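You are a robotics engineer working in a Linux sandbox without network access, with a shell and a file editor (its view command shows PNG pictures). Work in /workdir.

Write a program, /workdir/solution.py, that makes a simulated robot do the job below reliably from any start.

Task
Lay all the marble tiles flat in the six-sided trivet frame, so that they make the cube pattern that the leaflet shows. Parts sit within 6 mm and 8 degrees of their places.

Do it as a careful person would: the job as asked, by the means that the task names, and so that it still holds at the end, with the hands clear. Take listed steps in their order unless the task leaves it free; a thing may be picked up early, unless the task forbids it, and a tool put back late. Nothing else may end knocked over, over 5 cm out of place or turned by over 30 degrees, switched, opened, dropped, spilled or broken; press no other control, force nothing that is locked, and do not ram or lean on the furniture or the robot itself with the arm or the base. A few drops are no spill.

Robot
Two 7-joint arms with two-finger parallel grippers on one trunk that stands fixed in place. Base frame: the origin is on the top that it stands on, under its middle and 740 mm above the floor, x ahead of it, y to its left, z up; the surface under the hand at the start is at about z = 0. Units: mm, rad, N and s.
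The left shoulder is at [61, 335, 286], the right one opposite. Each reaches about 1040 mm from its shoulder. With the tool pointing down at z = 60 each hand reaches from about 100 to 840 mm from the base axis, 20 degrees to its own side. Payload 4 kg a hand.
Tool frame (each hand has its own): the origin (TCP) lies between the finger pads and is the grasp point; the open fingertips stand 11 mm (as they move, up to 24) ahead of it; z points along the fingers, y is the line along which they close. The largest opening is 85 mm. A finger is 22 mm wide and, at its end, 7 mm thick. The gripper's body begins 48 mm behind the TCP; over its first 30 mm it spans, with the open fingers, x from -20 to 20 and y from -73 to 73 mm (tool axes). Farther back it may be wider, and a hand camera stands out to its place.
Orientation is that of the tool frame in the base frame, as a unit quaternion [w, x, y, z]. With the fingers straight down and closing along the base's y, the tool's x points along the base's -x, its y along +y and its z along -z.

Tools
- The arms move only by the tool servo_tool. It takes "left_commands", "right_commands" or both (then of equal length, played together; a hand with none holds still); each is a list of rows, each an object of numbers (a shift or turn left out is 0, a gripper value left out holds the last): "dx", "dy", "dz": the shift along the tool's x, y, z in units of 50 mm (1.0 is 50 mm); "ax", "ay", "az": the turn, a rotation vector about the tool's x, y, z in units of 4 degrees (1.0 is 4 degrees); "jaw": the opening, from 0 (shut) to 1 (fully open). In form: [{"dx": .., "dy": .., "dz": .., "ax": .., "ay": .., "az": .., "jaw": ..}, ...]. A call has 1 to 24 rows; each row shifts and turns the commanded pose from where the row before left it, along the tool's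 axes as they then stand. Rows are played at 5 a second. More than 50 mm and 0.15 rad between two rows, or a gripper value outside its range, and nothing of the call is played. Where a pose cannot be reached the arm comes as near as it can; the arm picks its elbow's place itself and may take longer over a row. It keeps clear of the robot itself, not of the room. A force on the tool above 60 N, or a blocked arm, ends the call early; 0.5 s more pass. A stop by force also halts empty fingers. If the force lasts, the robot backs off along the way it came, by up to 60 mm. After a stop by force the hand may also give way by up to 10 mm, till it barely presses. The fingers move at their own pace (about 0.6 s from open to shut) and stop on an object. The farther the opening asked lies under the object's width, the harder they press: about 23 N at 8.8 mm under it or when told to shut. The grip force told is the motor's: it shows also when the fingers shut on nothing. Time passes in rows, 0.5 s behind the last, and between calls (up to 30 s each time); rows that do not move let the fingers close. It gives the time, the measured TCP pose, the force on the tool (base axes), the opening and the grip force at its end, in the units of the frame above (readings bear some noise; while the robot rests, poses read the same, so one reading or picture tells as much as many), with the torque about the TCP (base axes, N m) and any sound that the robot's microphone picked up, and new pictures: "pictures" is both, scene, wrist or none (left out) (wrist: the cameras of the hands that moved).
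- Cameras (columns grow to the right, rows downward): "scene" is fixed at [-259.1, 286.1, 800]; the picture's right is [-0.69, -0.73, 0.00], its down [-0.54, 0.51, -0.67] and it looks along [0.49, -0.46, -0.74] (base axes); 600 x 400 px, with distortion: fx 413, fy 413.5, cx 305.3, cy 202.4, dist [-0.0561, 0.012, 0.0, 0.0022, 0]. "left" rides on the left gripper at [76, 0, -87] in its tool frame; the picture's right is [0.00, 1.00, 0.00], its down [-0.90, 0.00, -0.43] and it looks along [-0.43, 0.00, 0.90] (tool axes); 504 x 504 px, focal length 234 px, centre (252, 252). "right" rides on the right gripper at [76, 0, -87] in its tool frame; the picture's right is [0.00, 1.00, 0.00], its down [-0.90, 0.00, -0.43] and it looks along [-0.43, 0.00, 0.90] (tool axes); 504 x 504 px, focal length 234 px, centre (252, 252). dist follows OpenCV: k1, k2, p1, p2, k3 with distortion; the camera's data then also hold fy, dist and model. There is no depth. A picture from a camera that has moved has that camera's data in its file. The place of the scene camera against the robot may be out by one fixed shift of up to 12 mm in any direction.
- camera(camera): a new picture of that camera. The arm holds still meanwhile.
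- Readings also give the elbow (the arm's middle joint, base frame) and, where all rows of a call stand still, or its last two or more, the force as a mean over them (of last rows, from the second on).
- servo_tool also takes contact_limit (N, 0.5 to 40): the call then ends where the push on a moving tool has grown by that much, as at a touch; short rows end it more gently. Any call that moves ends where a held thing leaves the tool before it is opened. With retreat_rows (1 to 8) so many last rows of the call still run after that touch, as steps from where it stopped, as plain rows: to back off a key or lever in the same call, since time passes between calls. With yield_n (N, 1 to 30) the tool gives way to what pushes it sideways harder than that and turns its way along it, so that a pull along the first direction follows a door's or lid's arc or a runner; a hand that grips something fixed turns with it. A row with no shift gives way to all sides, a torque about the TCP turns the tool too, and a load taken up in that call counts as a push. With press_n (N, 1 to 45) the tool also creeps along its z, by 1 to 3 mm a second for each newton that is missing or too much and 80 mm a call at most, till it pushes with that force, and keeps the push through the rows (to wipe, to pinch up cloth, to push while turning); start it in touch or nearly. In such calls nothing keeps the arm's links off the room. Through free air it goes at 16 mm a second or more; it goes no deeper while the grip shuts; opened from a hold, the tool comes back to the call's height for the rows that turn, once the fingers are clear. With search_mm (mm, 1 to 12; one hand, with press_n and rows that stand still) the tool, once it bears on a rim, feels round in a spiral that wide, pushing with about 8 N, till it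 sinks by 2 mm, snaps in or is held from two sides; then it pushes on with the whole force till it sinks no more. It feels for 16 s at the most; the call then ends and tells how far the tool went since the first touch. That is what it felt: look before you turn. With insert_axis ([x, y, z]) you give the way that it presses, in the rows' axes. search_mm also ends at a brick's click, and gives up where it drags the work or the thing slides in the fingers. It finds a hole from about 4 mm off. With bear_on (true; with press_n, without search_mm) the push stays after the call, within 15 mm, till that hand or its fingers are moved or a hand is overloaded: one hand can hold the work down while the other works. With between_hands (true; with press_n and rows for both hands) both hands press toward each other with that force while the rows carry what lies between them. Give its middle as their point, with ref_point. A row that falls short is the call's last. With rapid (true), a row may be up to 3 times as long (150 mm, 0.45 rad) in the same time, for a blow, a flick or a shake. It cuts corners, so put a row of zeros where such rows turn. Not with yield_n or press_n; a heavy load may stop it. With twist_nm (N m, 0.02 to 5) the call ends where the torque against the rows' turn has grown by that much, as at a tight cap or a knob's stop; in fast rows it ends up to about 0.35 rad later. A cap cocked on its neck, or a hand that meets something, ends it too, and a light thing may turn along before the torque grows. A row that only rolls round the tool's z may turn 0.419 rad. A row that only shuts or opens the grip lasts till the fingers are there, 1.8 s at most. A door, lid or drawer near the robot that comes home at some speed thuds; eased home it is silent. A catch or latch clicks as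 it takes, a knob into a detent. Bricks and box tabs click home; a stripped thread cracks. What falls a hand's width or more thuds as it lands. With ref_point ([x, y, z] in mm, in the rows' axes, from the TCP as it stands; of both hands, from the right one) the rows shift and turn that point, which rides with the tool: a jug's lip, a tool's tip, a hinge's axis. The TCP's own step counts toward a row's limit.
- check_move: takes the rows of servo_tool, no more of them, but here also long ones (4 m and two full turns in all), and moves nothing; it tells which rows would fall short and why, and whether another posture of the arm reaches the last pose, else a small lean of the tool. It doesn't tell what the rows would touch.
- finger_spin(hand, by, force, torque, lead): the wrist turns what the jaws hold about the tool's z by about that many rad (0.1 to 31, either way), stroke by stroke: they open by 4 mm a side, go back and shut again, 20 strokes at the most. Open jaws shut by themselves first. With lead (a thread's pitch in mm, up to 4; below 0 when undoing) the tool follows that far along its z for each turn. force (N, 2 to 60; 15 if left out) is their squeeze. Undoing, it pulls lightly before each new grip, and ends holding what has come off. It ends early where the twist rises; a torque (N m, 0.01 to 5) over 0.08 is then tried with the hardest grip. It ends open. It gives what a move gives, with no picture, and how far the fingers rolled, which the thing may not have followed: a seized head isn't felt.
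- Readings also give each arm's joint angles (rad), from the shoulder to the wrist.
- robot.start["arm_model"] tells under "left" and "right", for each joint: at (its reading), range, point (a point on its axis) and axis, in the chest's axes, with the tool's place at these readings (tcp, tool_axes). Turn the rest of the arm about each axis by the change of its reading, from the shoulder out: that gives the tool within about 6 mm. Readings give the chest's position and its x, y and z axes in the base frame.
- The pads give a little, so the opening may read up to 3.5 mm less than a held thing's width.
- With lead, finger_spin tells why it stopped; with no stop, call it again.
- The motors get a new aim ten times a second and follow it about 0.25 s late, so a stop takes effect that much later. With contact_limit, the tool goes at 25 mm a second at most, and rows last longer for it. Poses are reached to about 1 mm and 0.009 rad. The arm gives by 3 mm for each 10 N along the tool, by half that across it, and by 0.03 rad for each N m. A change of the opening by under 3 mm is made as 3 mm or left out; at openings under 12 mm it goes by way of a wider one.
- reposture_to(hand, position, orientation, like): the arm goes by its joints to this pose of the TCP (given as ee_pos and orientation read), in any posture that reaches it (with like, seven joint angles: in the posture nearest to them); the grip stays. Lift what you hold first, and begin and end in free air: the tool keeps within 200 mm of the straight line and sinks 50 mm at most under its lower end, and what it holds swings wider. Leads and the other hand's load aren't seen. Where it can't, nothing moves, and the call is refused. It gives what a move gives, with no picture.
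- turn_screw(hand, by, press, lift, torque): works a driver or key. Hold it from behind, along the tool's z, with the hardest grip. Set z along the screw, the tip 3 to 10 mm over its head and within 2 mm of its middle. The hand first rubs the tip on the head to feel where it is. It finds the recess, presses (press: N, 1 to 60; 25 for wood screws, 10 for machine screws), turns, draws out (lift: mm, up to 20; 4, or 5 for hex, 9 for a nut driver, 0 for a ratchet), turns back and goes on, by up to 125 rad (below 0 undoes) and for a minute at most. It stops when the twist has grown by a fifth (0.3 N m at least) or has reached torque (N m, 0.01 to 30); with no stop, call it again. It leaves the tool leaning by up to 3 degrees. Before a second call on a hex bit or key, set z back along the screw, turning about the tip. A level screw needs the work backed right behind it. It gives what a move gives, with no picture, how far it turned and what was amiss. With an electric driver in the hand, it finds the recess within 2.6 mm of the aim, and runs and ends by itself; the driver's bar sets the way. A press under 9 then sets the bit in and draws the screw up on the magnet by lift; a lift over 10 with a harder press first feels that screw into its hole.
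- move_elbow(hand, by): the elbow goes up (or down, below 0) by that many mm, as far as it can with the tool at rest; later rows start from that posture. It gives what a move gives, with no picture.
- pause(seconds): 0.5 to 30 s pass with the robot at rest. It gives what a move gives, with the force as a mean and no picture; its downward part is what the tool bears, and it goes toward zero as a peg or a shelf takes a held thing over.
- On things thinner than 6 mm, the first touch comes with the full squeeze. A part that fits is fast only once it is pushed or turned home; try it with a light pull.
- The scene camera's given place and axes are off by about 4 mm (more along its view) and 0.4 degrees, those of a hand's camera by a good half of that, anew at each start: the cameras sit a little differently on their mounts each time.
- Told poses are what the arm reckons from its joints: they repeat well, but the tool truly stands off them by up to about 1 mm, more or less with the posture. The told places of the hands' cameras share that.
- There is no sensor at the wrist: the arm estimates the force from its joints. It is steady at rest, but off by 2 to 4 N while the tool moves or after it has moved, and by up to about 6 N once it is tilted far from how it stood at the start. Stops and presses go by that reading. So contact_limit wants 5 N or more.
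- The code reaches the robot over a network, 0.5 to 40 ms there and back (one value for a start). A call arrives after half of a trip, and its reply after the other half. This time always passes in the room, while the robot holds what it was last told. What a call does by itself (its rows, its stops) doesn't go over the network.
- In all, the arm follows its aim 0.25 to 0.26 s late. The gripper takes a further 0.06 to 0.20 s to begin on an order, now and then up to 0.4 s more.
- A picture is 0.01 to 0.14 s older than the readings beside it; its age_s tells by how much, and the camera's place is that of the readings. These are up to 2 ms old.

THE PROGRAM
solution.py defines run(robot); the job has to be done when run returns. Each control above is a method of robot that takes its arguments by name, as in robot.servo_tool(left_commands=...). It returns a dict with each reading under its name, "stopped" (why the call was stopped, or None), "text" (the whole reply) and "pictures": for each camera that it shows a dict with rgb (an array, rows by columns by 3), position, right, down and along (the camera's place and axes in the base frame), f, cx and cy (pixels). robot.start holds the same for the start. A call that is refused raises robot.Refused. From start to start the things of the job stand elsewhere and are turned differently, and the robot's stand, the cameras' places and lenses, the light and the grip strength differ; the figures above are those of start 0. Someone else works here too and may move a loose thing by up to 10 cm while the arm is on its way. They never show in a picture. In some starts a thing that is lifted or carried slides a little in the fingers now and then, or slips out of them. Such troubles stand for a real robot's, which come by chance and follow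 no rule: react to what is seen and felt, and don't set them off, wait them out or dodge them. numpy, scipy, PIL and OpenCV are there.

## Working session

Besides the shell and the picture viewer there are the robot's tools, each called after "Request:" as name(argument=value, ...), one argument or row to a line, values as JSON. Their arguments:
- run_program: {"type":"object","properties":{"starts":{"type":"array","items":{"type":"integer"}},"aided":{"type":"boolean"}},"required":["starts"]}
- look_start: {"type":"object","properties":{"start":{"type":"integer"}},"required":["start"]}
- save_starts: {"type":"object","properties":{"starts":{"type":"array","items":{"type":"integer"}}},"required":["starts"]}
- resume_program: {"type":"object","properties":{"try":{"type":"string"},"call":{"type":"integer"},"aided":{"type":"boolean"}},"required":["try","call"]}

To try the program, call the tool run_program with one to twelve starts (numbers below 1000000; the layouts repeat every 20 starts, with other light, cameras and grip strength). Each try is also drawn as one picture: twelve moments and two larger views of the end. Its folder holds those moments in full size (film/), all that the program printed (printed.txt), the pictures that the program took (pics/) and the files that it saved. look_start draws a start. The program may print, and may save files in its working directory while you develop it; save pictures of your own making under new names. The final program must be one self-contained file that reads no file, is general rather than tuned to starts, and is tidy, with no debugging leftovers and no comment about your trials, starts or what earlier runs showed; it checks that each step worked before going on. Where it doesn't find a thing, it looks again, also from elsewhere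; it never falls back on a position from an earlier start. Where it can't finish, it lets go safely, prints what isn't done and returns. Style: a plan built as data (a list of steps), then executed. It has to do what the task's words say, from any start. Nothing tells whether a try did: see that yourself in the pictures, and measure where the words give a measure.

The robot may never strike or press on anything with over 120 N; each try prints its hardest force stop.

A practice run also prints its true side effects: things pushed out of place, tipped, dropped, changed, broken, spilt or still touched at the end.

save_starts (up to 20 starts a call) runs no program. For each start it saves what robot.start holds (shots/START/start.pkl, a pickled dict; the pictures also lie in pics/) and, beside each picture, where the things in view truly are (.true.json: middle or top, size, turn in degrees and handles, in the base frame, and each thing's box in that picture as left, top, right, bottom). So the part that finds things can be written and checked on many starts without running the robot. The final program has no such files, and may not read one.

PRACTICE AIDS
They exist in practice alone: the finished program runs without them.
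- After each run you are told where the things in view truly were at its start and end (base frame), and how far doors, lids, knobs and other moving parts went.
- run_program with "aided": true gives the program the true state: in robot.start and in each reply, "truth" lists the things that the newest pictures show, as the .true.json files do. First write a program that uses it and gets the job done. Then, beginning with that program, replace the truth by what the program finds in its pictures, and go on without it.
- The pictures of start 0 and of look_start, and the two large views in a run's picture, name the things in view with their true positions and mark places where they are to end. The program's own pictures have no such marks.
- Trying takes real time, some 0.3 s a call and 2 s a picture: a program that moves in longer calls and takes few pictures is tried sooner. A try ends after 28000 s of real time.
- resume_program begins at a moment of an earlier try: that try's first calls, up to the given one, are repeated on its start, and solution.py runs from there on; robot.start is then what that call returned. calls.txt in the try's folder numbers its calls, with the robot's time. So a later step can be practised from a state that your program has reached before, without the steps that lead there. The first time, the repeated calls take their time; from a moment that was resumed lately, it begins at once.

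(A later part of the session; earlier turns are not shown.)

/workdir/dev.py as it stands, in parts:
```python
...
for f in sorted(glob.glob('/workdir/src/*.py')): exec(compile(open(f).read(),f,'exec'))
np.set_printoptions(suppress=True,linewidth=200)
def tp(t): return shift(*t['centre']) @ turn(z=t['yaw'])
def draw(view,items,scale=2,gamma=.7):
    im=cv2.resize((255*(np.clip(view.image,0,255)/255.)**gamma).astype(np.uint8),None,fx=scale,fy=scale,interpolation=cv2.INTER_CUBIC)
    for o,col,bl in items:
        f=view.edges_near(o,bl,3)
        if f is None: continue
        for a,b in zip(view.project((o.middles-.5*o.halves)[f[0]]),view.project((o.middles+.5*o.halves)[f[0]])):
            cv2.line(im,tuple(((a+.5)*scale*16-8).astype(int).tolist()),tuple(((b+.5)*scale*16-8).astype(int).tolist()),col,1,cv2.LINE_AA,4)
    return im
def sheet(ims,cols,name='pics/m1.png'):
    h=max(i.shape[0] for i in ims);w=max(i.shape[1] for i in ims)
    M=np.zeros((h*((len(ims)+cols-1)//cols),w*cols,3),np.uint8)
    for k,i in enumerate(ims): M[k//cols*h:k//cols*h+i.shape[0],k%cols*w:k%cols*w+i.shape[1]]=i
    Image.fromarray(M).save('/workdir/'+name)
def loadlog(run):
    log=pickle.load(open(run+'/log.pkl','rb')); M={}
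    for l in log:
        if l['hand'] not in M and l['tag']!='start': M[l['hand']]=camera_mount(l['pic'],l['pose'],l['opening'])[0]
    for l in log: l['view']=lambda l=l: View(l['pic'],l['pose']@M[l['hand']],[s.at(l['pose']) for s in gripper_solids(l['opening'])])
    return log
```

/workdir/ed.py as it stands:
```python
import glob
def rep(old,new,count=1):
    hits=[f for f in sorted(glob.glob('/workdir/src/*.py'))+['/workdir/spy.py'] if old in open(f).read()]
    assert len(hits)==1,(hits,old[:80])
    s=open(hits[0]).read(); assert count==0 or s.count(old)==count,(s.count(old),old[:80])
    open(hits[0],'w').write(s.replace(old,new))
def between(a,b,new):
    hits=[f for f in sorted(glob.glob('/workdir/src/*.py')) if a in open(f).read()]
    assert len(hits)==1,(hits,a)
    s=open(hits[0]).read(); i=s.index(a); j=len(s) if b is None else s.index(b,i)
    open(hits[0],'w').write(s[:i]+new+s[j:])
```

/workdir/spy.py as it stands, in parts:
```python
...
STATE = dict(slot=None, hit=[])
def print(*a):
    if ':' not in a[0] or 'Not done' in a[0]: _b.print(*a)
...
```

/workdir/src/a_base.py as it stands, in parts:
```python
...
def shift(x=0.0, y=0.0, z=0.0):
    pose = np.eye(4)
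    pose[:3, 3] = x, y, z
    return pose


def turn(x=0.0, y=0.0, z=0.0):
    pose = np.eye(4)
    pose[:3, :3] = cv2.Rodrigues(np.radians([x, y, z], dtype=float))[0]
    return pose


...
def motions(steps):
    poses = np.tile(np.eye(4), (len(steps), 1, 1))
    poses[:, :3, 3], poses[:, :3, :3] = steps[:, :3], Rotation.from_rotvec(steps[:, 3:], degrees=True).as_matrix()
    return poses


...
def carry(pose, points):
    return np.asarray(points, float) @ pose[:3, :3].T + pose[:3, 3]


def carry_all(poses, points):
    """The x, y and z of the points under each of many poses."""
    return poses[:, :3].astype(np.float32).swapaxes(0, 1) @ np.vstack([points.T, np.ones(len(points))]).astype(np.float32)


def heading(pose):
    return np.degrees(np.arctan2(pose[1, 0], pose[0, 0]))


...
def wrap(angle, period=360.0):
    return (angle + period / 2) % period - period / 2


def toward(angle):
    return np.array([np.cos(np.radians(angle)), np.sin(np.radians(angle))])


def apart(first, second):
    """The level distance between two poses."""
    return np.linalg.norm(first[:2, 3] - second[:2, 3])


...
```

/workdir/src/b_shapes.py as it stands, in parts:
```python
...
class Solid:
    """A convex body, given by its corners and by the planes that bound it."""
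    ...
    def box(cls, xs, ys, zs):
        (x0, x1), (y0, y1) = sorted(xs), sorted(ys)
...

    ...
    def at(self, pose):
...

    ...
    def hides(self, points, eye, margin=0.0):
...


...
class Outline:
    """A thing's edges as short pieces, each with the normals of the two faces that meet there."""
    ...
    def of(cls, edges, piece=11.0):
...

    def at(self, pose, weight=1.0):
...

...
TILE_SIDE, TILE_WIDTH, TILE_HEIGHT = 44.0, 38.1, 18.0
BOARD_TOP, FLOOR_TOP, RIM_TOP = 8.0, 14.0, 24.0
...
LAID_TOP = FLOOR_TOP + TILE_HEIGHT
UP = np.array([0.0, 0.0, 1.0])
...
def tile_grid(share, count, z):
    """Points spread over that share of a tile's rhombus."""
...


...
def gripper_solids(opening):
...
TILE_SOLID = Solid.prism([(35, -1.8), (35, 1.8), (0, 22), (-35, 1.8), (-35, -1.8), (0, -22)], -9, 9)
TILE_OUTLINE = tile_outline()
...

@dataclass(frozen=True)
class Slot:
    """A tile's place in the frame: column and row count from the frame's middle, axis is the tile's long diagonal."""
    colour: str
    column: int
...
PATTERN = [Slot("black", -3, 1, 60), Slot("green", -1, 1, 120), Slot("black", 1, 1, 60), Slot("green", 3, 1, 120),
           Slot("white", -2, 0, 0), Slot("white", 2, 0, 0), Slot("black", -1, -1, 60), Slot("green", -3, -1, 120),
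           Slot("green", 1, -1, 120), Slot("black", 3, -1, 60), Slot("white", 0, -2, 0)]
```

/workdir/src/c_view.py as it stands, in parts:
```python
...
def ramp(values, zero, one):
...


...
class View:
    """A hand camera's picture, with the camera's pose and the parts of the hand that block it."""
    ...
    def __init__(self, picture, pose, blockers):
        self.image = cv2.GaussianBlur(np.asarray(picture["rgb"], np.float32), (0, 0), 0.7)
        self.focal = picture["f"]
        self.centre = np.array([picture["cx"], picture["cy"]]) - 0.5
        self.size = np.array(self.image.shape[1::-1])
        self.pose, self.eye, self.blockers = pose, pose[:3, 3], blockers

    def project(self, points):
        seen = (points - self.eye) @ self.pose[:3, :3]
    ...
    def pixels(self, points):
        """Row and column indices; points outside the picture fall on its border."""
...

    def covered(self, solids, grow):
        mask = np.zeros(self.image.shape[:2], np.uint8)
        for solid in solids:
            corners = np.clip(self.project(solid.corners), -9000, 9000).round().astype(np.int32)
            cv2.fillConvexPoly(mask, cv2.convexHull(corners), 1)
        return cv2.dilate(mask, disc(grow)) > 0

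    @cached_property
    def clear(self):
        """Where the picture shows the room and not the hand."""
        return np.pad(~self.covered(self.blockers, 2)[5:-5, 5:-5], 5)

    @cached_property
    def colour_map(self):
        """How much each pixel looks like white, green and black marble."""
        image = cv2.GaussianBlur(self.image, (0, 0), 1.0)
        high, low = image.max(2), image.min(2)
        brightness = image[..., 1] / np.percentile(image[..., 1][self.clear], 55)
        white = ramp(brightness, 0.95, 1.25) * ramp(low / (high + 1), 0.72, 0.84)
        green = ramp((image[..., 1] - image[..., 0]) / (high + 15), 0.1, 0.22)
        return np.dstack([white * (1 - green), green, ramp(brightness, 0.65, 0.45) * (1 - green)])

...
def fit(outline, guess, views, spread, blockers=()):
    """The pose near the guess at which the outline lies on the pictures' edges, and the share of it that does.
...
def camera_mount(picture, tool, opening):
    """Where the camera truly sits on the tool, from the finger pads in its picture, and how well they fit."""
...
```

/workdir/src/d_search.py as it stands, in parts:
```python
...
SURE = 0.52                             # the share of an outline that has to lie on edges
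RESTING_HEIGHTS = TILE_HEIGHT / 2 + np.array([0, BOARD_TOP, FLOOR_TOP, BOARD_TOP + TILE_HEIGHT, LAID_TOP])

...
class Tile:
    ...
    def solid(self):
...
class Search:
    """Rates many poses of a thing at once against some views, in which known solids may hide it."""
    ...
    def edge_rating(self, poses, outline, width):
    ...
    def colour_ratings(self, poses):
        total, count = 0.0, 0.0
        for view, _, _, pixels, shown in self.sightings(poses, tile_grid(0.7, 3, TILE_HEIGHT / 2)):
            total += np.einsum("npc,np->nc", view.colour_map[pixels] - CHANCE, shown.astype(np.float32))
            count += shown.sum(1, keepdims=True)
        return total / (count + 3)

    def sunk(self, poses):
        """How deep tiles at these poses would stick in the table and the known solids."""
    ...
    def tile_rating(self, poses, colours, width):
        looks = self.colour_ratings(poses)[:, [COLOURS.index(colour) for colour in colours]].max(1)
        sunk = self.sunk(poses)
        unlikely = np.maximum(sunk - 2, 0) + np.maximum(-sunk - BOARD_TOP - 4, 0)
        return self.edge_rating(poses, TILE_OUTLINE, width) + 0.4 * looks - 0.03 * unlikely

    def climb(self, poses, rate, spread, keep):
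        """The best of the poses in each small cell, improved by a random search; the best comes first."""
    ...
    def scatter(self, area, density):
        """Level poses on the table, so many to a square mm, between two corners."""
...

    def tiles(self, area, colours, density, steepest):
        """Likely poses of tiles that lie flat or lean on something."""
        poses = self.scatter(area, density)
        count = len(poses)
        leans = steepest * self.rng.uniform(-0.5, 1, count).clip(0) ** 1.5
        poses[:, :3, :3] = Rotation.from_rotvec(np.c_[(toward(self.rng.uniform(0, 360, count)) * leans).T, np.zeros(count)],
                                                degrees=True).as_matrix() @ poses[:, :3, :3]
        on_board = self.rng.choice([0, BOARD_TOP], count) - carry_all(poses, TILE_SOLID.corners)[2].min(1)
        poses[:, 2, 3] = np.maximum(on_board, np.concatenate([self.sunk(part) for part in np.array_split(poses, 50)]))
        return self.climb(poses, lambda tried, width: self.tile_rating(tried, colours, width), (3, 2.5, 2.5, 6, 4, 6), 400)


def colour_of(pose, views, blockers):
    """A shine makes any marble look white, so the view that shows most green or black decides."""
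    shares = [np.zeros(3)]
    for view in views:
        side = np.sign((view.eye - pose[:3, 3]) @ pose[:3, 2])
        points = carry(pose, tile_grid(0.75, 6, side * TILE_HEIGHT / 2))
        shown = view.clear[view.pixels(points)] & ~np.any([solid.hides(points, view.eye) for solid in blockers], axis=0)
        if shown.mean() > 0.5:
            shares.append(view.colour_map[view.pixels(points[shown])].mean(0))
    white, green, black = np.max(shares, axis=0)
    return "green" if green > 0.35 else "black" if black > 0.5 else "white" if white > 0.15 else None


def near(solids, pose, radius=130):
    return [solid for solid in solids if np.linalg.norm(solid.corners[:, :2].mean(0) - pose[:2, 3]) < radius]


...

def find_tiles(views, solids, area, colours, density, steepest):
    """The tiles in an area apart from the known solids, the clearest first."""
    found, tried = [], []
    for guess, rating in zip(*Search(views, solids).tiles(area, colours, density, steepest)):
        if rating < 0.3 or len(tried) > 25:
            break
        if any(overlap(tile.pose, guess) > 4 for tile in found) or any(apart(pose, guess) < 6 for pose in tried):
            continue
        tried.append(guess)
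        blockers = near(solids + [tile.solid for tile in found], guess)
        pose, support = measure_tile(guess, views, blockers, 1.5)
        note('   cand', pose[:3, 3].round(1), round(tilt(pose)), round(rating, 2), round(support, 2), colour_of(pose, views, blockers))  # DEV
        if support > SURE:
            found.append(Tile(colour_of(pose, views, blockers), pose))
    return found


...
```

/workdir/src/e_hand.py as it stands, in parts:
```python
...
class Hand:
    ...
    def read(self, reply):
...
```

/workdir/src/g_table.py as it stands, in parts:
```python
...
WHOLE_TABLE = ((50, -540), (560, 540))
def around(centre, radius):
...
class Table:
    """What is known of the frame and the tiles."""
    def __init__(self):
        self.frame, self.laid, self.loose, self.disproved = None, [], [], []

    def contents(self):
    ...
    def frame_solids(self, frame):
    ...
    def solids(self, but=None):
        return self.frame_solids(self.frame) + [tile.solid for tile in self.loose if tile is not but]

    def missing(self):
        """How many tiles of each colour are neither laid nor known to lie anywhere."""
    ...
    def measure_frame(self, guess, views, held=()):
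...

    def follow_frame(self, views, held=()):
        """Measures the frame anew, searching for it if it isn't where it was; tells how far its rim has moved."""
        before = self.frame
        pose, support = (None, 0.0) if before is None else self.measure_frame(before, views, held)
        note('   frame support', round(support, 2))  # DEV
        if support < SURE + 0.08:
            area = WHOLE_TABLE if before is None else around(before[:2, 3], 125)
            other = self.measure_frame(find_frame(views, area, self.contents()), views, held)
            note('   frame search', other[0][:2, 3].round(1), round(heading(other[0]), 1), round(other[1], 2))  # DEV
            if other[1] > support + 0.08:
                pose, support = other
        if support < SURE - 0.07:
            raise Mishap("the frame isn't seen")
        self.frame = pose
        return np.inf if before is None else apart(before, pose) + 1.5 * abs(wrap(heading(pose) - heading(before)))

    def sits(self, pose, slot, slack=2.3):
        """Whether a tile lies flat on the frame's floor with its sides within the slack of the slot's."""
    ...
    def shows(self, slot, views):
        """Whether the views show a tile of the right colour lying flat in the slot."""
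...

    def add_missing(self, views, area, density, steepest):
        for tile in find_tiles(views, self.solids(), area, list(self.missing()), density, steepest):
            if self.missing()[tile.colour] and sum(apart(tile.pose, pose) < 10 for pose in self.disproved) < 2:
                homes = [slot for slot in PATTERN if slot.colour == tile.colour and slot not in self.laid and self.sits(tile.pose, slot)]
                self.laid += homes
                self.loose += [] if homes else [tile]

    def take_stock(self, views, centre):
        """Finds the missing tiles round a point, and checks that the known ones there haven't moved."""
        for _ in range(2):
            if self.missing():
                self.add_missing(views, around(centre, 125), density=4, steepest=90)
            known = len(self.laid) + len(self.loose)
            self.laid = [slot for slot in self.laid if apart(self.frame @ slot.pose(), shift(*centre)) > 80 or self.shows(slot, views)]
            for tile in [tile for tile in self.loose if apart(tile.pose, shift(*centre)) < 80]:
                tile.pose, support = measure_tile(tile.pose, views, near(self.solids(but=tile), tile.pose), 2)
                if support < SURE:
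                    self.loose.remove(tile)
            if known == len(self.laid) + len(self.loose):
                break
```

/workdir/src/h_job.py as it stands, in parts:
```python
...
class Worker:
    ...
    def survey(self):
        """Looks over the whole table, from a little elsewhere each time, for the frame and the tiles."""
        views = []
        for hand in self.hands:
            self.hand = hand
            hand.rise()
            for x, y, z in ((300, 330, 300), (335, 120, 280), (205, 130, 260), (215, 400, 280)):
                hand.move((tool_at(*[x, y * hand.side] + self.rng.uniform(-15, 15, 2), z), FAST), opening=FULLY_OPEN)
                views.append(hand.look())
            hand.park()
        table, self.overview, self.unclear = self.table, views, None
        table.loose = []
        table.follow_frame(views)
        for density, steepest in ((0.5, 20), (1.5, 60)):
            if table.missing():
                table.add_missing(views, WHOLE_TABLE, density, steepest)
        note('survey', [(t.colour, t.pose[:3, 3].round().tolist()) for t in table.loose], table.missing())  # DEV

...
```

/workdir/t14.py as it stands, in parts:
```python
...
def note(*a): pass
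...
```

View /workdir/pics/m1.png

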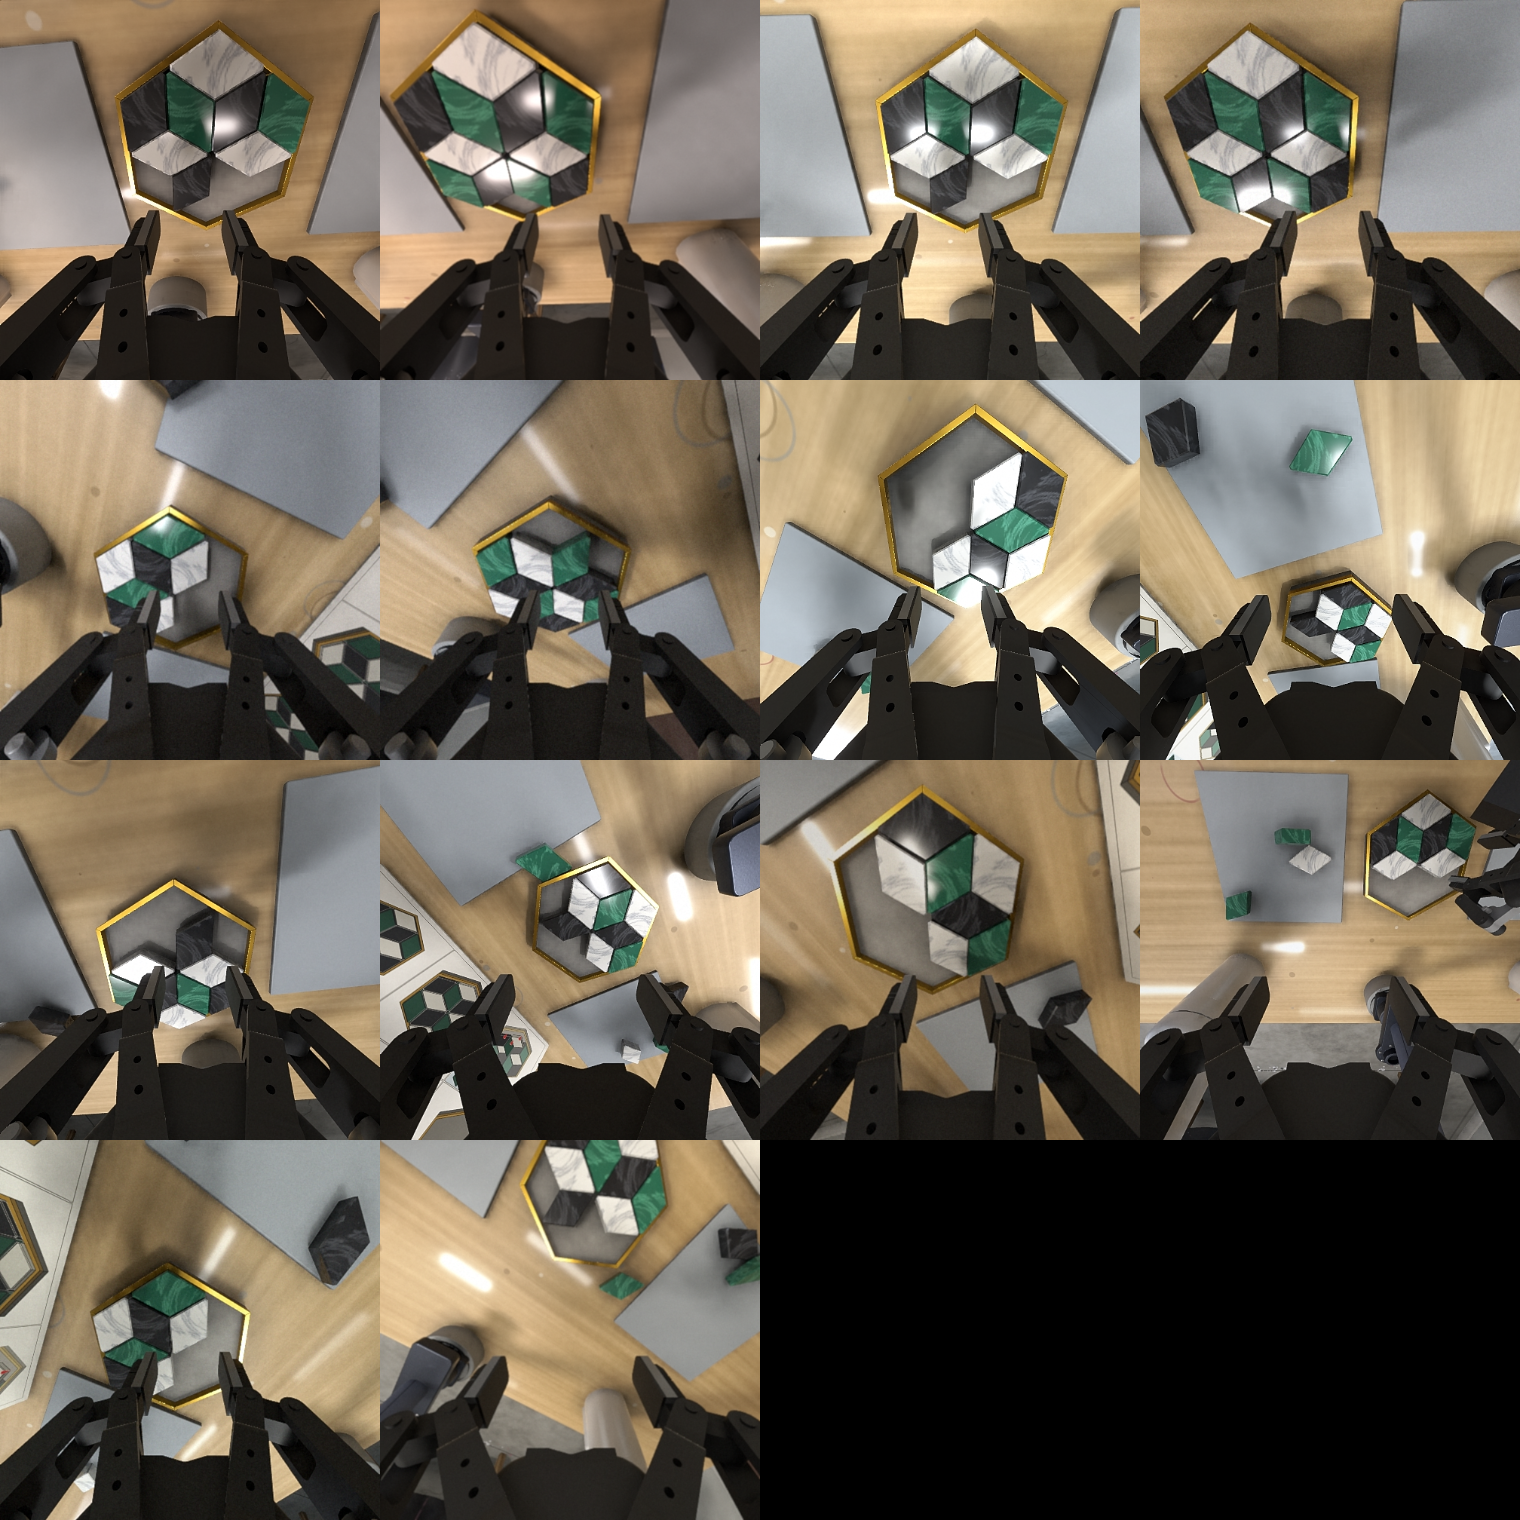

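```bash
cd /workdir && cp -r src src_010 && cat > e1.py <<'E'
from ed import *
# views
rep('''        self.pose, self.eye, self.blockers = pose, pose[:3, 3], blockers

''','''        self.pose = pose
        self.clear = np.pad(~self.covered(blockers, 2)[5:-5, 5:-5], 5)      # where the hand doesn't hide the room

    @property
    def eye(self):
        return self.pose[:3, 3]

''')
between('''    @cached_property
    def clear(self):''','''    @cached_property
    def colour_map''','')
rep('ramp(brightness, 0.65, 0.45)','ramp(brightness, 0.62, 0.4)')
# leaflet
rep('''

@dataclass(frozen=True)
class Slot:''','''LEAFLET_SLANT = 61.5                                                # its origin is the middle of its foot
LEAFLET_OUTLINE = Outline.of([((0, -205, 0), (0, 205, 0), (UP, UP))] + [((5, y, 0), (200, y, 0), (UP, UP)) for y in (210, -210)],
                             piece=25).at(shift(z=2) @ turn(y=-LEAFLET_SLANT))
LEAFLET_SOLIDS = [Solid.box((x - 15, 200), (-215, 215), (0, x * np.tan(np.radians(LEAFLET_SLANT)))) for x in range(10, 150, 15)]


@dataclass(frozen=True)
class Slot:''')
rep('np.array([0, BOARD_TOP, FLOOR_TOP, BOARD_TOP + TILE_HEIGHT, LAID_TOP])','np.array([0, BOARD_TOP, FLOOR_TOP, RIM_TOP, BOARD_TOP + TILE_HEIGHT, LAID_TOP])')
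rep('tile_grid(0.7, 3, TILE_HEIGHT / 2)','tile_grid(0.7, 3, TILE_HEIGHT / 4)')
rep('''        unlikely = np.maximum(sunk - 2, 0) + np.maximum(-sunk - BOARD_TOP - 4, 0)
''','''        on_its_tip = ramp(np.abs(poses[:, 2, 0]), 0.7, 0.9)
        unlikely = np.maximum(sunk - 2, 0) + np.maximum(-sunk - BOARD_TOP - 4, 0) + 8 * on_its_tip
''')
between('    def tiles(self, area','def colour_of','''    def resting(self, area, density, steepest):
        """Poses of a tile in an area: flat, leaning by up to that angle and, if that is a right angle, on one of its sides."""
        poses = self.scatter(area, density)
        count = len(poses)
        kinds = self.rng.uniform(-0.35, 1.35 if steepest == 90 else 1, count)
        axes = np.where(kinds > 1, self.rng.choice([30, -30], count), self.rng.uniform(0, 360, count))
        poses = poses @ motions(np.c_[np.zeros((count, 3)), (toward(axes) * steepest * kinds.clip(0, 1) ** 1.5).T, np.zeros(count)])
        on_board = self.rng.choice([0, BOARD_TOP], count) - carry_all(poses, TILE_SOLID.corners)[2].min(1)
        poses[:, 2, 3] = np.maximum(on_board, np.concatenate([self.sunk(part) for part in np.array_split(poses, 50)]))
        return poses[poses[:, 2, 3] < LAID_TOP + TILE_WIDTH * 0.6]

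    def tiles(self, zones, colours):
        poses = np.concatenate([self.resting(*zone) for zone in zones])
        return self.climb(poses, lambda tried, width: self.tile_rating(tried, colours, width), (3, 2.5, 2.5, 6, 4, 6), 400)


''')
between('def colour_of','def near(','''def colour_of(pose, views, blockers):
    """A shine makes any marble look white, so the view that shows most green or black decides."""
    shares, points = [np.zeros(3)], carry(pose, tile_grid(0.75, 6, TILE_HEIGHT / 4))
    for view in views:
        shown = view.clear[view.pixels(points)] & ~np.any([solid.hides(points, view.eye) for solid in blockers], axis=0)
        if shown.mean() > 0.5:
            shares.append(view.colour_map[view.pixels(points[shown])].mean(0))
    white, green, black = np.max(shares, axis=0)
    STATE['shares'] = np.max(shares, axis=0).round(2)  # DEV
    return "green" if green > 0.35 else "black" if black > 0.5 else "white" if white > 0.15 else None


''')
rep('def find_tiles(views, solids, area, colours, density, steepest):\n    """The tiles in an area','def find_tiles(views, solids, zones, colours):\n    """The tiles in some zones')
rep('.tiles(area, colours, density, steepest)','.tiles(zones, colours)')
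rep("round(support, 2), colour_of(pose, views, blockers))  # DEV\n        if support > SURE:","round(support, 2), colour_of(pose, views, blockers), STATE['shares'])  # DEV\n        if support > SURE:")
open('src/d_search.py','a').write('''

def find_leaflet(views):
    """Solids that take up the leaflet's room, if it is seen standing behind the work."""
    search = Search(views)
    poses = search.scatter(((300, -400), (680, 400)), 0.5)
    poses, _ = search.climb(poses[poses[:, 0, 0] > 0.85], lambda tried, width: search.edge_rating(tried, LEAFLET_OUTLINE, width),
                            (4, 4, 0, 0, 0, 1.5), 60)
    pose, support = fit(LEAFLET_OUTLINE, poses[0], views, (2, 2, 0, 0, 0.5, 0.5))
    note('   leaflet', pose[:2, 3].round(), round(heading(pose), 1), round(support, 2))  # DEV
    return [solid.at(pose) for solid in LEAFLET_SOLIDS if support > SURE - 0.07]
''')
rep('''        self.frame, self.laid, self.loose, self.disproved = None, [], [], []
''','''        self.frame, self.leaflet = None, []
        self.laid, self.loose, self.disproved = [], [], []
''')
rep('''        return self.frame_solids(self.frame) + [tile.solid for tile in self.loose if tile is not but]
''','''        return self.frame_solids(self.frame) + [tile.solid for tile in self.loose if tile is not but] + self.leaflet
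''')
rep('''    def follow_frame(self''','''    def align(self, views):
        """The arm's readings are a little off in each posture; this shifts the views so that they agree about the frame."""
        for view in views:
            pose, support = self.measure_frame(self.frame, [view])
            if support > SURE and apart(pose, self.frame) < 5:
                view.pose = shift(*(self.frame - pose)[:2, 3]) @ view.pose

    def follow_frame(self''')
rep('''def add_missing(self, views, area, density, steepest):
        for tile in find_tiles(views, self.solids(), area, list(self.missing()), density, steepest):''','''def add_missing(self, views, *zones):
        for tile in find_tiles(views, self.solids(), zones, list(self.missing())):''')
rep('self.add_missing(views, around(centre, 125), density=4, steepest=90)','self.add_missing(views, (around(centre, 80), 8, 90), (around(centre, 135), 1.5, 30))')
rep('table.add_missing(views, WHOLE_TABLE, density, steepest)','table.add_missing(views, (WHOLE_TABLE, density, steepest))')
E
python e1.py && sed -i 's/^np.set_printoptions(suppress=True,linewidth=200)$/np.set_printoptions(suppress=True,linewidth=200); STATE={}/' dev.py && grep -n "look around" runs/010_start4/log.txt | head -3; grep -c "look around" runs/0{09,10}*/log.txt; grep -A14 -m1 "look around" runs/010_start4/log.txt | cut -c1-200
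```

```text
53:look around [282. -69.]
105:look around [243. -39.]
157:look around [347.  42.]
runs/009_start0/log.txt:3
runs/009_start1/log.txt:1
runs/009_start3/log.txt:13
runs/009_start8/log.txt:6
runs/010_start2/log.txt:101
runs/010_start3/log.txt:20
runs/010_start4/log.txt:72
runs/010_start5/log.txt:101
runs/010_start6/log.txt:14
runs/010_start7/log.txt:44
look around [282. -69.]
   #31 r 58.5 [282.0, -69.7, 110.3] F [-1.2, -0.7, -0.3] w 55.2 J [ 1.1  0.4  0.4  2.1 -0.2  0.6  0.3] 1.2s
   #32 r 61.0 [194.9, -184.1, 188.5] F [-0.3, 0.3, -0.7] w 85.2 J [ 1.5 -0.1  0.6  2.4  0.1  0.9 -1.2] 2.4s
   #33 pic 10 ('black', [279.0, -75.0, 14.0], -90.0, 9)
   #34 r 62.7 [196.7, 10.3, 185.2] F [0.1, 0.0, 0.1] w 85.2 J [ 1.5  0.3  0.4  2.  -0.2  0.9 -0.5] 1.8s
   #35 pic 11
   #36 r 64.2 [260.2, -108.3, 169.7] F [-1.3, 0.4, -0.3] w 85.2 J [ 1.3  0.2  0.5  2.2 -0.1  0.8 -0.2] 1.5s
   #37 pic 12
   #38 r 67.3 [211.0, -139.0, 213.3] F [0.4, 0.9, 0.2] w 85.2 J [ 1.2 -0.   0.3  2.2  0.   0.9  1.2] 3.1s
   #39 pic 13
   frame support 0.76
   cand [278.8 -75.2  15.3] 11 0.48 0.71 black
   cand [ 358.  -157.3   46.4] 75 0.31 0.45 black
stock 0 [('green', [199.0, -109.0, 16.0]), ('black', [368.0, -149.0, 17.0]), ('black', [279.0, -75.0, 15.0])] Counter()
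FILL Slot(colour='black', column=-3, row=1, axis=60)
```

```bash
cd /workdir && df -h . | tail -1 && cat > mkcases.py <<'E'
exec(open('dev.py').read())
def note(*a): pass
import sys,re,os
os.makedirs('cases',exist_ok=True)
for run in sorted(sum((glob.glob(f'runs/{a}*') for a in sys.argv[1:]),[])):
    if not os.path.exists(run+'/log.pkl'): continue
    log=pickle.load(open(run+'/log.pkl','rb')); M={}
    for l in log:
        if l['hand'] not in M: M[l['hand']]=camera_mount(l['pic'],l['pose'],l['opening'])[0]
    txt=open(run+'/log.txt').read(); seen=Counter(); n=0
    for m in re.finditer(r'look around \[(.*?)\]',txt):
        c=np.array(m.group(1).split(),float); ks=[int(k) for k in re.findall(r' pic (\d+)',txt[m.end():m.end()+5000])[:4]]
        if len(ks)<4 or any(log[k]['opening']<80 for k in ks): continue
        tr={}
        for k in ks:
            for t in log[k]['truth']:
                if not any(n_==t['name'] and np.abs(np.subtract(c_,t['centre'])).max()<3 for n_,c_ in tr): tr[(t['name'],tuple(t['centre']))]=t
        tr=list(tr.values())
        key=tuple(sorted((t['name'],tuple(np.round(np.array(t['centre'])/3))) for t in tr if 'marble' in t['name'] and apart(tp(t),shift(*c))<110))
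        seen[key]+=1
        if seen[key]>2: continue
        n+=1
        pickle.dump(dict(centre=c,truth=tr,pics=[(log[k]['pic'],log[k]['pose'],M[log[k]['hand']],log[k]['opening']) for k in ks]),open(f'cases/{run[5:]}_{ks[0]:03d}.pkl','wb'))
    print(run,n); del log
E
python mkcases.py 009 010; cat > bench.py <<'E'
exec(open('dev.py').read())
import sys
NOTES=[]
def note(*a): NOTES.append(a)
def load(f):
    C=pickle.load(open(f,'rb')); views=[View(p,P@M,[s.at(P) for s in gripper_solids(o)]) for p,P,M,o in C['pics']]
    tr=C['truth']; c=C['centre']; T=Table(); fr=[t for t in tr if 'frame' in t['name']]
    T.frame=shift(z=-16)@tp(fr[0]) if fr else shift(-50,700)
    T.frame[2,3]=0
    for t in tr:
        if 'leaflet' in t['name']: T.leaflet=[s.at(shift(*t['centre'][:2])@turn(z=wrap(t['yaw']+90,180))@shift(-96.5)) for s in LEAFLET_SOLIDS]
    ts=sorted([t for t in tr if 'marble' in t['name']],key=lambda t:apart(tp(t),shift(*c)))
    for t in ts:
        t['c']=t['name'][:5]; t['slot']=next((s for s in PATTERN if s.colour==t['c'] and T.sits(tp(t),s,2.8) and t['tilt'] in (0,1,2,178,179,180)),None)
    odd=[t for t in ts if not t['slot'] and apart(tp(t),shift(*c))<135 and (3<t['tilt']<177 or apart(tp(t),T.frame)<100)]
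    lost=odd or [t for t in ts if not t['slot'] and apart(tp(t),shift(*c))<90][:1] or [t for t in ts if apart(tp(t),shift(*c))<90][:1]
    for t in ts:
        if any(t is o for o in lost): continue
        if t['slot']: T.laid.append(t['slot'])
        else: T.loose.append(Tile(t['c'],tp(t)))
    if apart(T.frame,shift(*c))<150: T.align(views)
    return T,views,c,lost
if __name__=='__main__':
    part=int(sys.argv[1]); 
    for f in sorted(glob.glob('cases/'+(sys.argv[2] if len(sys.argv)>2 else '')+'*.pkl'))[part::2]:
        T,views,c,lost=load(f); NOTES.clear(); t0=time.time()
        fs=T.measure_frame(T.frame,views)[1]
        found=find_tiles(views,T.solids(),ZONES(c) if 'ZONES' in globals() else ((around(c, 80), 8, 90), (around(c, 135), 1.5, 30)),list({t['c'] for t in lost}) or ['black'])
        cands=[n for n in NOTES if n[0]=='   cand']; out=[]
        for t in lost:
            m=[n for n in cands if np.linalg.norm(n[1]-t['centre'])<6]; tl=min(t['tilt'],180-t['tilt'])
            good=m and m[0][4]>SURE and m[0][5]==t['c'] and abs(m[0][2]-tl)<8
            out.append(f"{'ok ' if good else 'MISS'} {t['c']} z{t['centre'][2]:.0f} t{tl} d{apart(tp(t),shift(*c)):.0f} f{apart(tp(t),T.frame):.0f}"+(f" -> e{np.linalg.norm(m[0][1]-t['centre']):.1f} t{m[0][2]} r{m[0][3]:.2f} s{m[0][4]} {m[0][5]}"+('' if good else str(m[0][6:])) if m else ''))
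        ph=[f"PH#{i} {n[1].round()} t{n[2]} r{n[3]:.2f} s{n[4]} {n[5]} {n[6:]}" for i,n in enumerate(cands) if n[4]>SURE and not any(np.linalg.norm(n[1]-t['centre'])<6 for t in lost)]
        NOTES.clear(); T.loose+= [t for t in found if any(np.linalg.norm(t.pose[:3,3]-o['centre'])<6 for o in lost)]
        bad=[]
        for s in T.laid:
            if apart(T.frame@s.pose(),shift(*c))<80 and not T.shows(s,views): bad.append(f"UNSHOWN {s.colour} d{min([apart(T.frame@s.pose(),tp(t)) for t in lost]+[999]):.0f} {NOTES[-1][2:]}".replace('array',''))
        print(f[6:-4],f'F{fs:.2f}',*out,*ph[:2],*bad,sep=' | ',flush=True)
E
export OMP_NUM_THREADS=1 OPENBLAS_NUM_THREADS=1; (timeout 550 python bench.py 0 > pics/b0.txt 2>&1 & timeout 550 python bench.py 1 > pics/b1.txt 2>&1; wait); sort pics/b[01].txt | wc -l;  sort pics/b[01].txt | grep -E "MISS|PH|UNSH|rror" | sed 's/np.float64//g; s/array//g; s/  */ /g' | cut -c1-330
```

```text
/dev/vda        252G  4.9G   77G   6% /
runs/009_start0 3
runs/009_start1 1
runs/009_start3 7
runs/009_start8 6
runs/010_start2 3
runs/010_start3 17
runs/010_start4 27
runs/010_start5 3
runs/010_start6 14
runs/010_start7 9
90
009_start0_075 | F0.72 | ok green z23 t0 d37 f37 -> e0.2 t0 r0.61 s0.73 green | PH#1 [ 286. -118. 33.] t0 r0.33 s0.57 green (([0.01, 1. , 0. ]),)
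009_start3_046 | F0.68 | ok black z17 t14 d116 f200 -> e0.5 t17 r0.56 s0.84 black | PH#1 [277. 72. 31.] t71 r0.35 s0.54 black (([0. , 0. , 0.64]),)
009_start3_072 | F0.70 | ok white z23 t0 d37 f38 -> e0.8 t0 r0.73 s0.91 white | PH#1 [206. 63. 38.] t7 r0.35 s0.55 white (([1. , 0.14, 0.01]),)
009_start3_076 | F0.75 | ok black z23 t0 d39 f39 -> e3.6 t0 r0.48 s0.62 black | PH#1 [269. 16. 28.] t12 r0.35 s0.57 None (([0. , 0. , 0.46]),)
009_start3_080 | F0.74 | ok black z23 t0 d38 f39 -> e3.9 t0 r0.50 s0.61 black | PH#1 [268. 16. 28.] t13 r0.35 s0.63 black (([0. , 0. , 0.5]),) | PH#2 [242. 78. 28.] t13 r0.32 s0.73 None (([0. , 0. , 0.21]),)
009_start8_043 | F0.83 | ok white z17 t0 d50 f147 -> e0.9 t0 r0.47 s0.87 white | PH#1 [249. 6. 41.] t0 r0.34 s0.59 white (([1. , 0. , 0.14]),)
010_start3_020 | F0.72 | ok black z41 t0 d8 f22 -> e1.0 t0 r0.34 s0.65 black | UNSHOWN green d18 (([ 1.3, -1.6, 0.2, -0. , -0. , -0.1]), (0.94), None)
010_start3_024 | F0.74 | ok black z41 t0 d8 f22 -> e0.9 t0 r0.34 s0.69 black | UNSHOWN green d18 (([ 1.4, -1.6, 0.1, 0. , -0. , -0.2]), (0.87), None)
010_start3_069 | F0.76 | ok white z23 t0 d7 f33 -> e0.5 t0 r0.70 s0.78 white | UNSHOWN black d45 (([1.3, 1.9, 0.7, 9.7, 0.7, 0.6]), (0.71), 'black')
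010_start3_120 | F0.74 | ok black z19 t90 d34 f111 -> e1.1 t90 r0.44 s0.75 black | PH#1 [270. 20. 23.] t0 r0.37 s0.61 black (([0. , 0.01, 0.76]),) | PH#2 [238. 6. 40.] t13 r0.35 s0.57 black (([0., 0., 1.]),)
010_start3_126 | F0.75 | ok black z9 t0 d18 f130 -> e0.3 t0 r0.54 s0.75 black | PH#1 [271. 20. 29.] t11 r0.38 s0.62 black (([0. , 0.01, 0.54]),)
010_start3_132 | F0.75 | ok black z19 t42 d27 f103 -> e0.7 t43 r0.57 s0.76 black | PH#1 [271. 20. 29.] t17 r0.36 s0.59 black (([0. , 0. , 0.56]),)
010_start3_137 | F0.74 | ok black z19 t42 d1 f103 -> e1.0 t43 r0.53 s0.77 black | PH#1 [272. 21. 30.] t16 r0.34 s0.57 black (([0. , 0. , 0.65]),)
010_start3_143 | F0.79 | ok black z19 t90 d52 f124 -> e0.6 t88 r0.44 s0.74 black | PH#1 [237. 3. 41.] t0 r0.39 s0.57 black (([0. , 0.29, 0.9 ]),)
010_start3_149 | F0.78 | ok black z19 t90 d1 f124 -> e0.8 t90 r0.51 s0.73 black | PH#2 [270. 20. 28.] t18 r0.32 s0.62 None (([0. , 0. , 0.45]),)
010_start3_155 | F0.77 | ok black z19 t90 d1 f124 -> e1.0 t89 r0.55 s0.76 black | PH#1 [238. 4. 43.] t12 r0.33 s0.67 black (([0.12, 0.17, 0.74]),)
010_start3_178 | F0.74 | MISS black z19 t90 d125 f124 | PH#0 [233. 2. 41.] t0 r0.31 s0.54 black (([0.2 , 0.15, 0.83]),)
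010_start4_048 | F0.74 | ok white z41 t0 d8 f56 -> e0.8 t0 r0.60 s0.75 white | UNSHOWN black d20 (([ 0.8, 1.4, -0.2, -0. , 0. , 1.5]), (0.7), None)
010_start4_052 | F0.72 | ok white z41 t0 d8 f56 -> e0.9 t0 r0.59 s0.79 white | UNSHOWN black d20 (([-1.9, 3. , 0.1, -0. , 0. , 0.9]), (0.73), 'black')
010_start4_106 | F0.73 | ok green z28 t17 d1 f68 -> e0.5 t16 r0.62 s0.76 green | PH#1 [380. 72. 42.] t9 r0.32 s0.57 green (([0., 1., 0.]),)
010_start4_116 | F0.79 | ok green z23 t0 d2 f67 -> e0.5 t0 r0.63 s0.77 green | PH#1 [302. 71. 37.] t5 r0.32 s0.58 green (([0.14, 1. , 0. ]),)
010_start4_142 | F0.79 | ok green z19 t90 d8 f106 -> e0.4 t88 r0.43 s0.75 green | PH#2 [382. 71. 41.] t0 r0.34 s0.57 green (([0. , 1. , 0.05]),)
010_start4_146 | F0.79 | ok green z19 t90 d8 f106 -> e0.4 t89 r0.47 s0.77 green | PH#2 [260. -1. 49.] t69 r0.33 s0.53 green (([0., 1., 0.]),)
010_start4_236 | F0.77 | ok green z19 t90 d16 f105 -> e0.6 t88 r0.40 s0.71 green | PH#1 [270. -1. 39.] t9 r0.39 s0.54 green (([0.15, 0.84, 0.07]),)
010_start4_263 | F0.74 | ok green z23 t0 d14 f68 -> e0.8 t0 r0.62 s0.77 green | PH#2 [307. -51. 45.] t32 r0.31 s0.53 green (([0. , 1. , 0.19]),)
010_start4_277 | F0.76 | ok green z23 t0 d4 f65 -> e1.7 t0 r0.62 s0.76 green | UNSHOWN black d36 (([-2. , 3. , 0.2, -0. , -0. , -0.5]), (0.66), 'black')
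010_start4_281 | F0.75 | ok green z23 t0 d0 f65 -> e1.6 t0 r0.65 s0.7 green | UNSHOWN black d36 (([-2.2, 3.4, 0.2, 0. , 0. , -0.1]), (0.64), 'black')
010_start4_289 | F0.77 | MISS black z23 t0 d0 f37 | PH#0 [340. 70. 31.] t15 r0.49 s0.69 black (([0.51, 0.02, 1. ]),)
010_start4_293 | F0.76 | MISS black z23 t0 d1 f37 -> e4.3 t10 r0.53 s0.62 black(([0., 0., 1.]),)
010_start4_421 | F0.72 | MISS green z19 t90 d105 f105 | UNSHOWN black d142 (([-1.7, 3. , 0.2, 0. , -0. , -1. ]), (0.7), 'black')
010_start6_064 | F0.75 | ok white z41 t0 d13 f54 -> e0.6 t0 r0.61 s0.72 white | UNSHOWN white d15 (([ 1. , -0.4, 0.1, 0. , 0. , -1.3]), (0.77), None)
010_start6_068 | F0.76 | ok white z41 t0 d13 f54 -> e0.5 t0 r0.62 s0.79 white | UNSHOWN white d15 (([ 0.9, -0.6, 0.1, -0. , -0. , -0.7]), (0.82), None)
010_start7_049 | F0.75 | ok white z41 t0 d8 f76 -> e0.2 t0 r0.57 s0.83 white | UNSHOWN black d13 (([ 0.9, -3. , 0. , 0. , -0. , 5.5]), (0.74), None)
010_start7_137 | F0.72 | ok black z23 t0 d1 f66 -> e0.9 t0 r0.54 s0.66 black | PH#1 [ 311. -116. 23.] t0 r0.37 s0.7 None (([0. , 0. , 0.28]),) | PH#2 [277. -56. 23.] t0 r0.32 s0.68 None (([0.01, 0. , 0.26]),)
010_start7_141 | F0.72 | ok black z23 t0 d2 f66 -> e1.0 t0 r0.60 s0.66 black | PH#1 [ 312. -117. 23.] t0 r0.46 s0.77 black (([0. , 0.01, 0.58]),) | PH#2 [277. -57. 23.] t0 r0.37 s0.7 None (([0. , 0. , 0.35]),)
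```

```bash
cd /workdir && cat > show.py <<'E'
import sys
args=sys.argv[1:]; __name__='x'
exec(open('bench.py').read())
ims=[]
for a in args:
    T,views,c,lost=load(f'cases/{a}.pkl')
    found=find_tiles(views,T.solids(),((around(c, 80), 8, 90), (around(c, 135), 1.5, 30)),list({t['c'] for t in lost}))
    print(a,[(t['centre'],t['yaw'],t['tilt']) for t in lost]); [print(n) for n in NOTES[:4]]; NOTES.clear()
    for v in views:
        it=[(TILE_OUTLINE.at(t.pose),(255,0,0),near(T.solids(),t.pose)) for t in found[:1]]+[(TILE_OUTLINE.at(tp(t)),(0,255,255),near(T.solids(),tp(t))) for t in lost if t['tilt']<3]
        im=draw(v,it,3); u,w=(v.project(np.array(lost[0]['centre']))*3).astype(int)
        im=np.pad(im,((220,220),(220,220),(0,0))); ims.append(im[w:w+440,u:u+440])
sheet(ims,4)
E
python show.py 010_start4_289 009_start3_076 010_start7_141
```

```text
010_start4_289 [([339.0, 71.0, 23.0], -117.0, 0)]
('   cand', array([339.8,  70.5,  30.7]), 15, np.float64(0.49), np.float64(0.69), 'black', array([0.51, 0.02, 1.  ]))
009_start3_076 [([232.0, 0.0, 23.0], 143.0, 0)]
('   cand', array([229.9,   2.9,  23.2]), 0, np.float64(0.48), np.float64(0.62), 'black', array([0.  , 0.12, 0.99]))
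('   cand', array([268.8,  16.5,  28.3]), 12, np.float64(0.35), np.float64(0.57), None, array([0.  , 0.  , 0.46]))
010_start7_141 [([379.0, -2.0, 23.0], -29.0, 0)]
('   cand', array([378. ,  -2.2,  23.2]), 0, np.float64(0.6), np.float64(0.66), 'black', array([0.  , 0.01, 1.  ]))
('   cand', array([ 311.5, -116.6,   23.1]), 0, np.float64(0.46), np.float64(0.77), 'black', array([0.  , 0.01, 0.58]))
('   cand', array([277. , -57.4,  22.8]), 0, np.float64(0.37), np.float64(0.7), None, array([0.  , 0.  , 0.35]))
```

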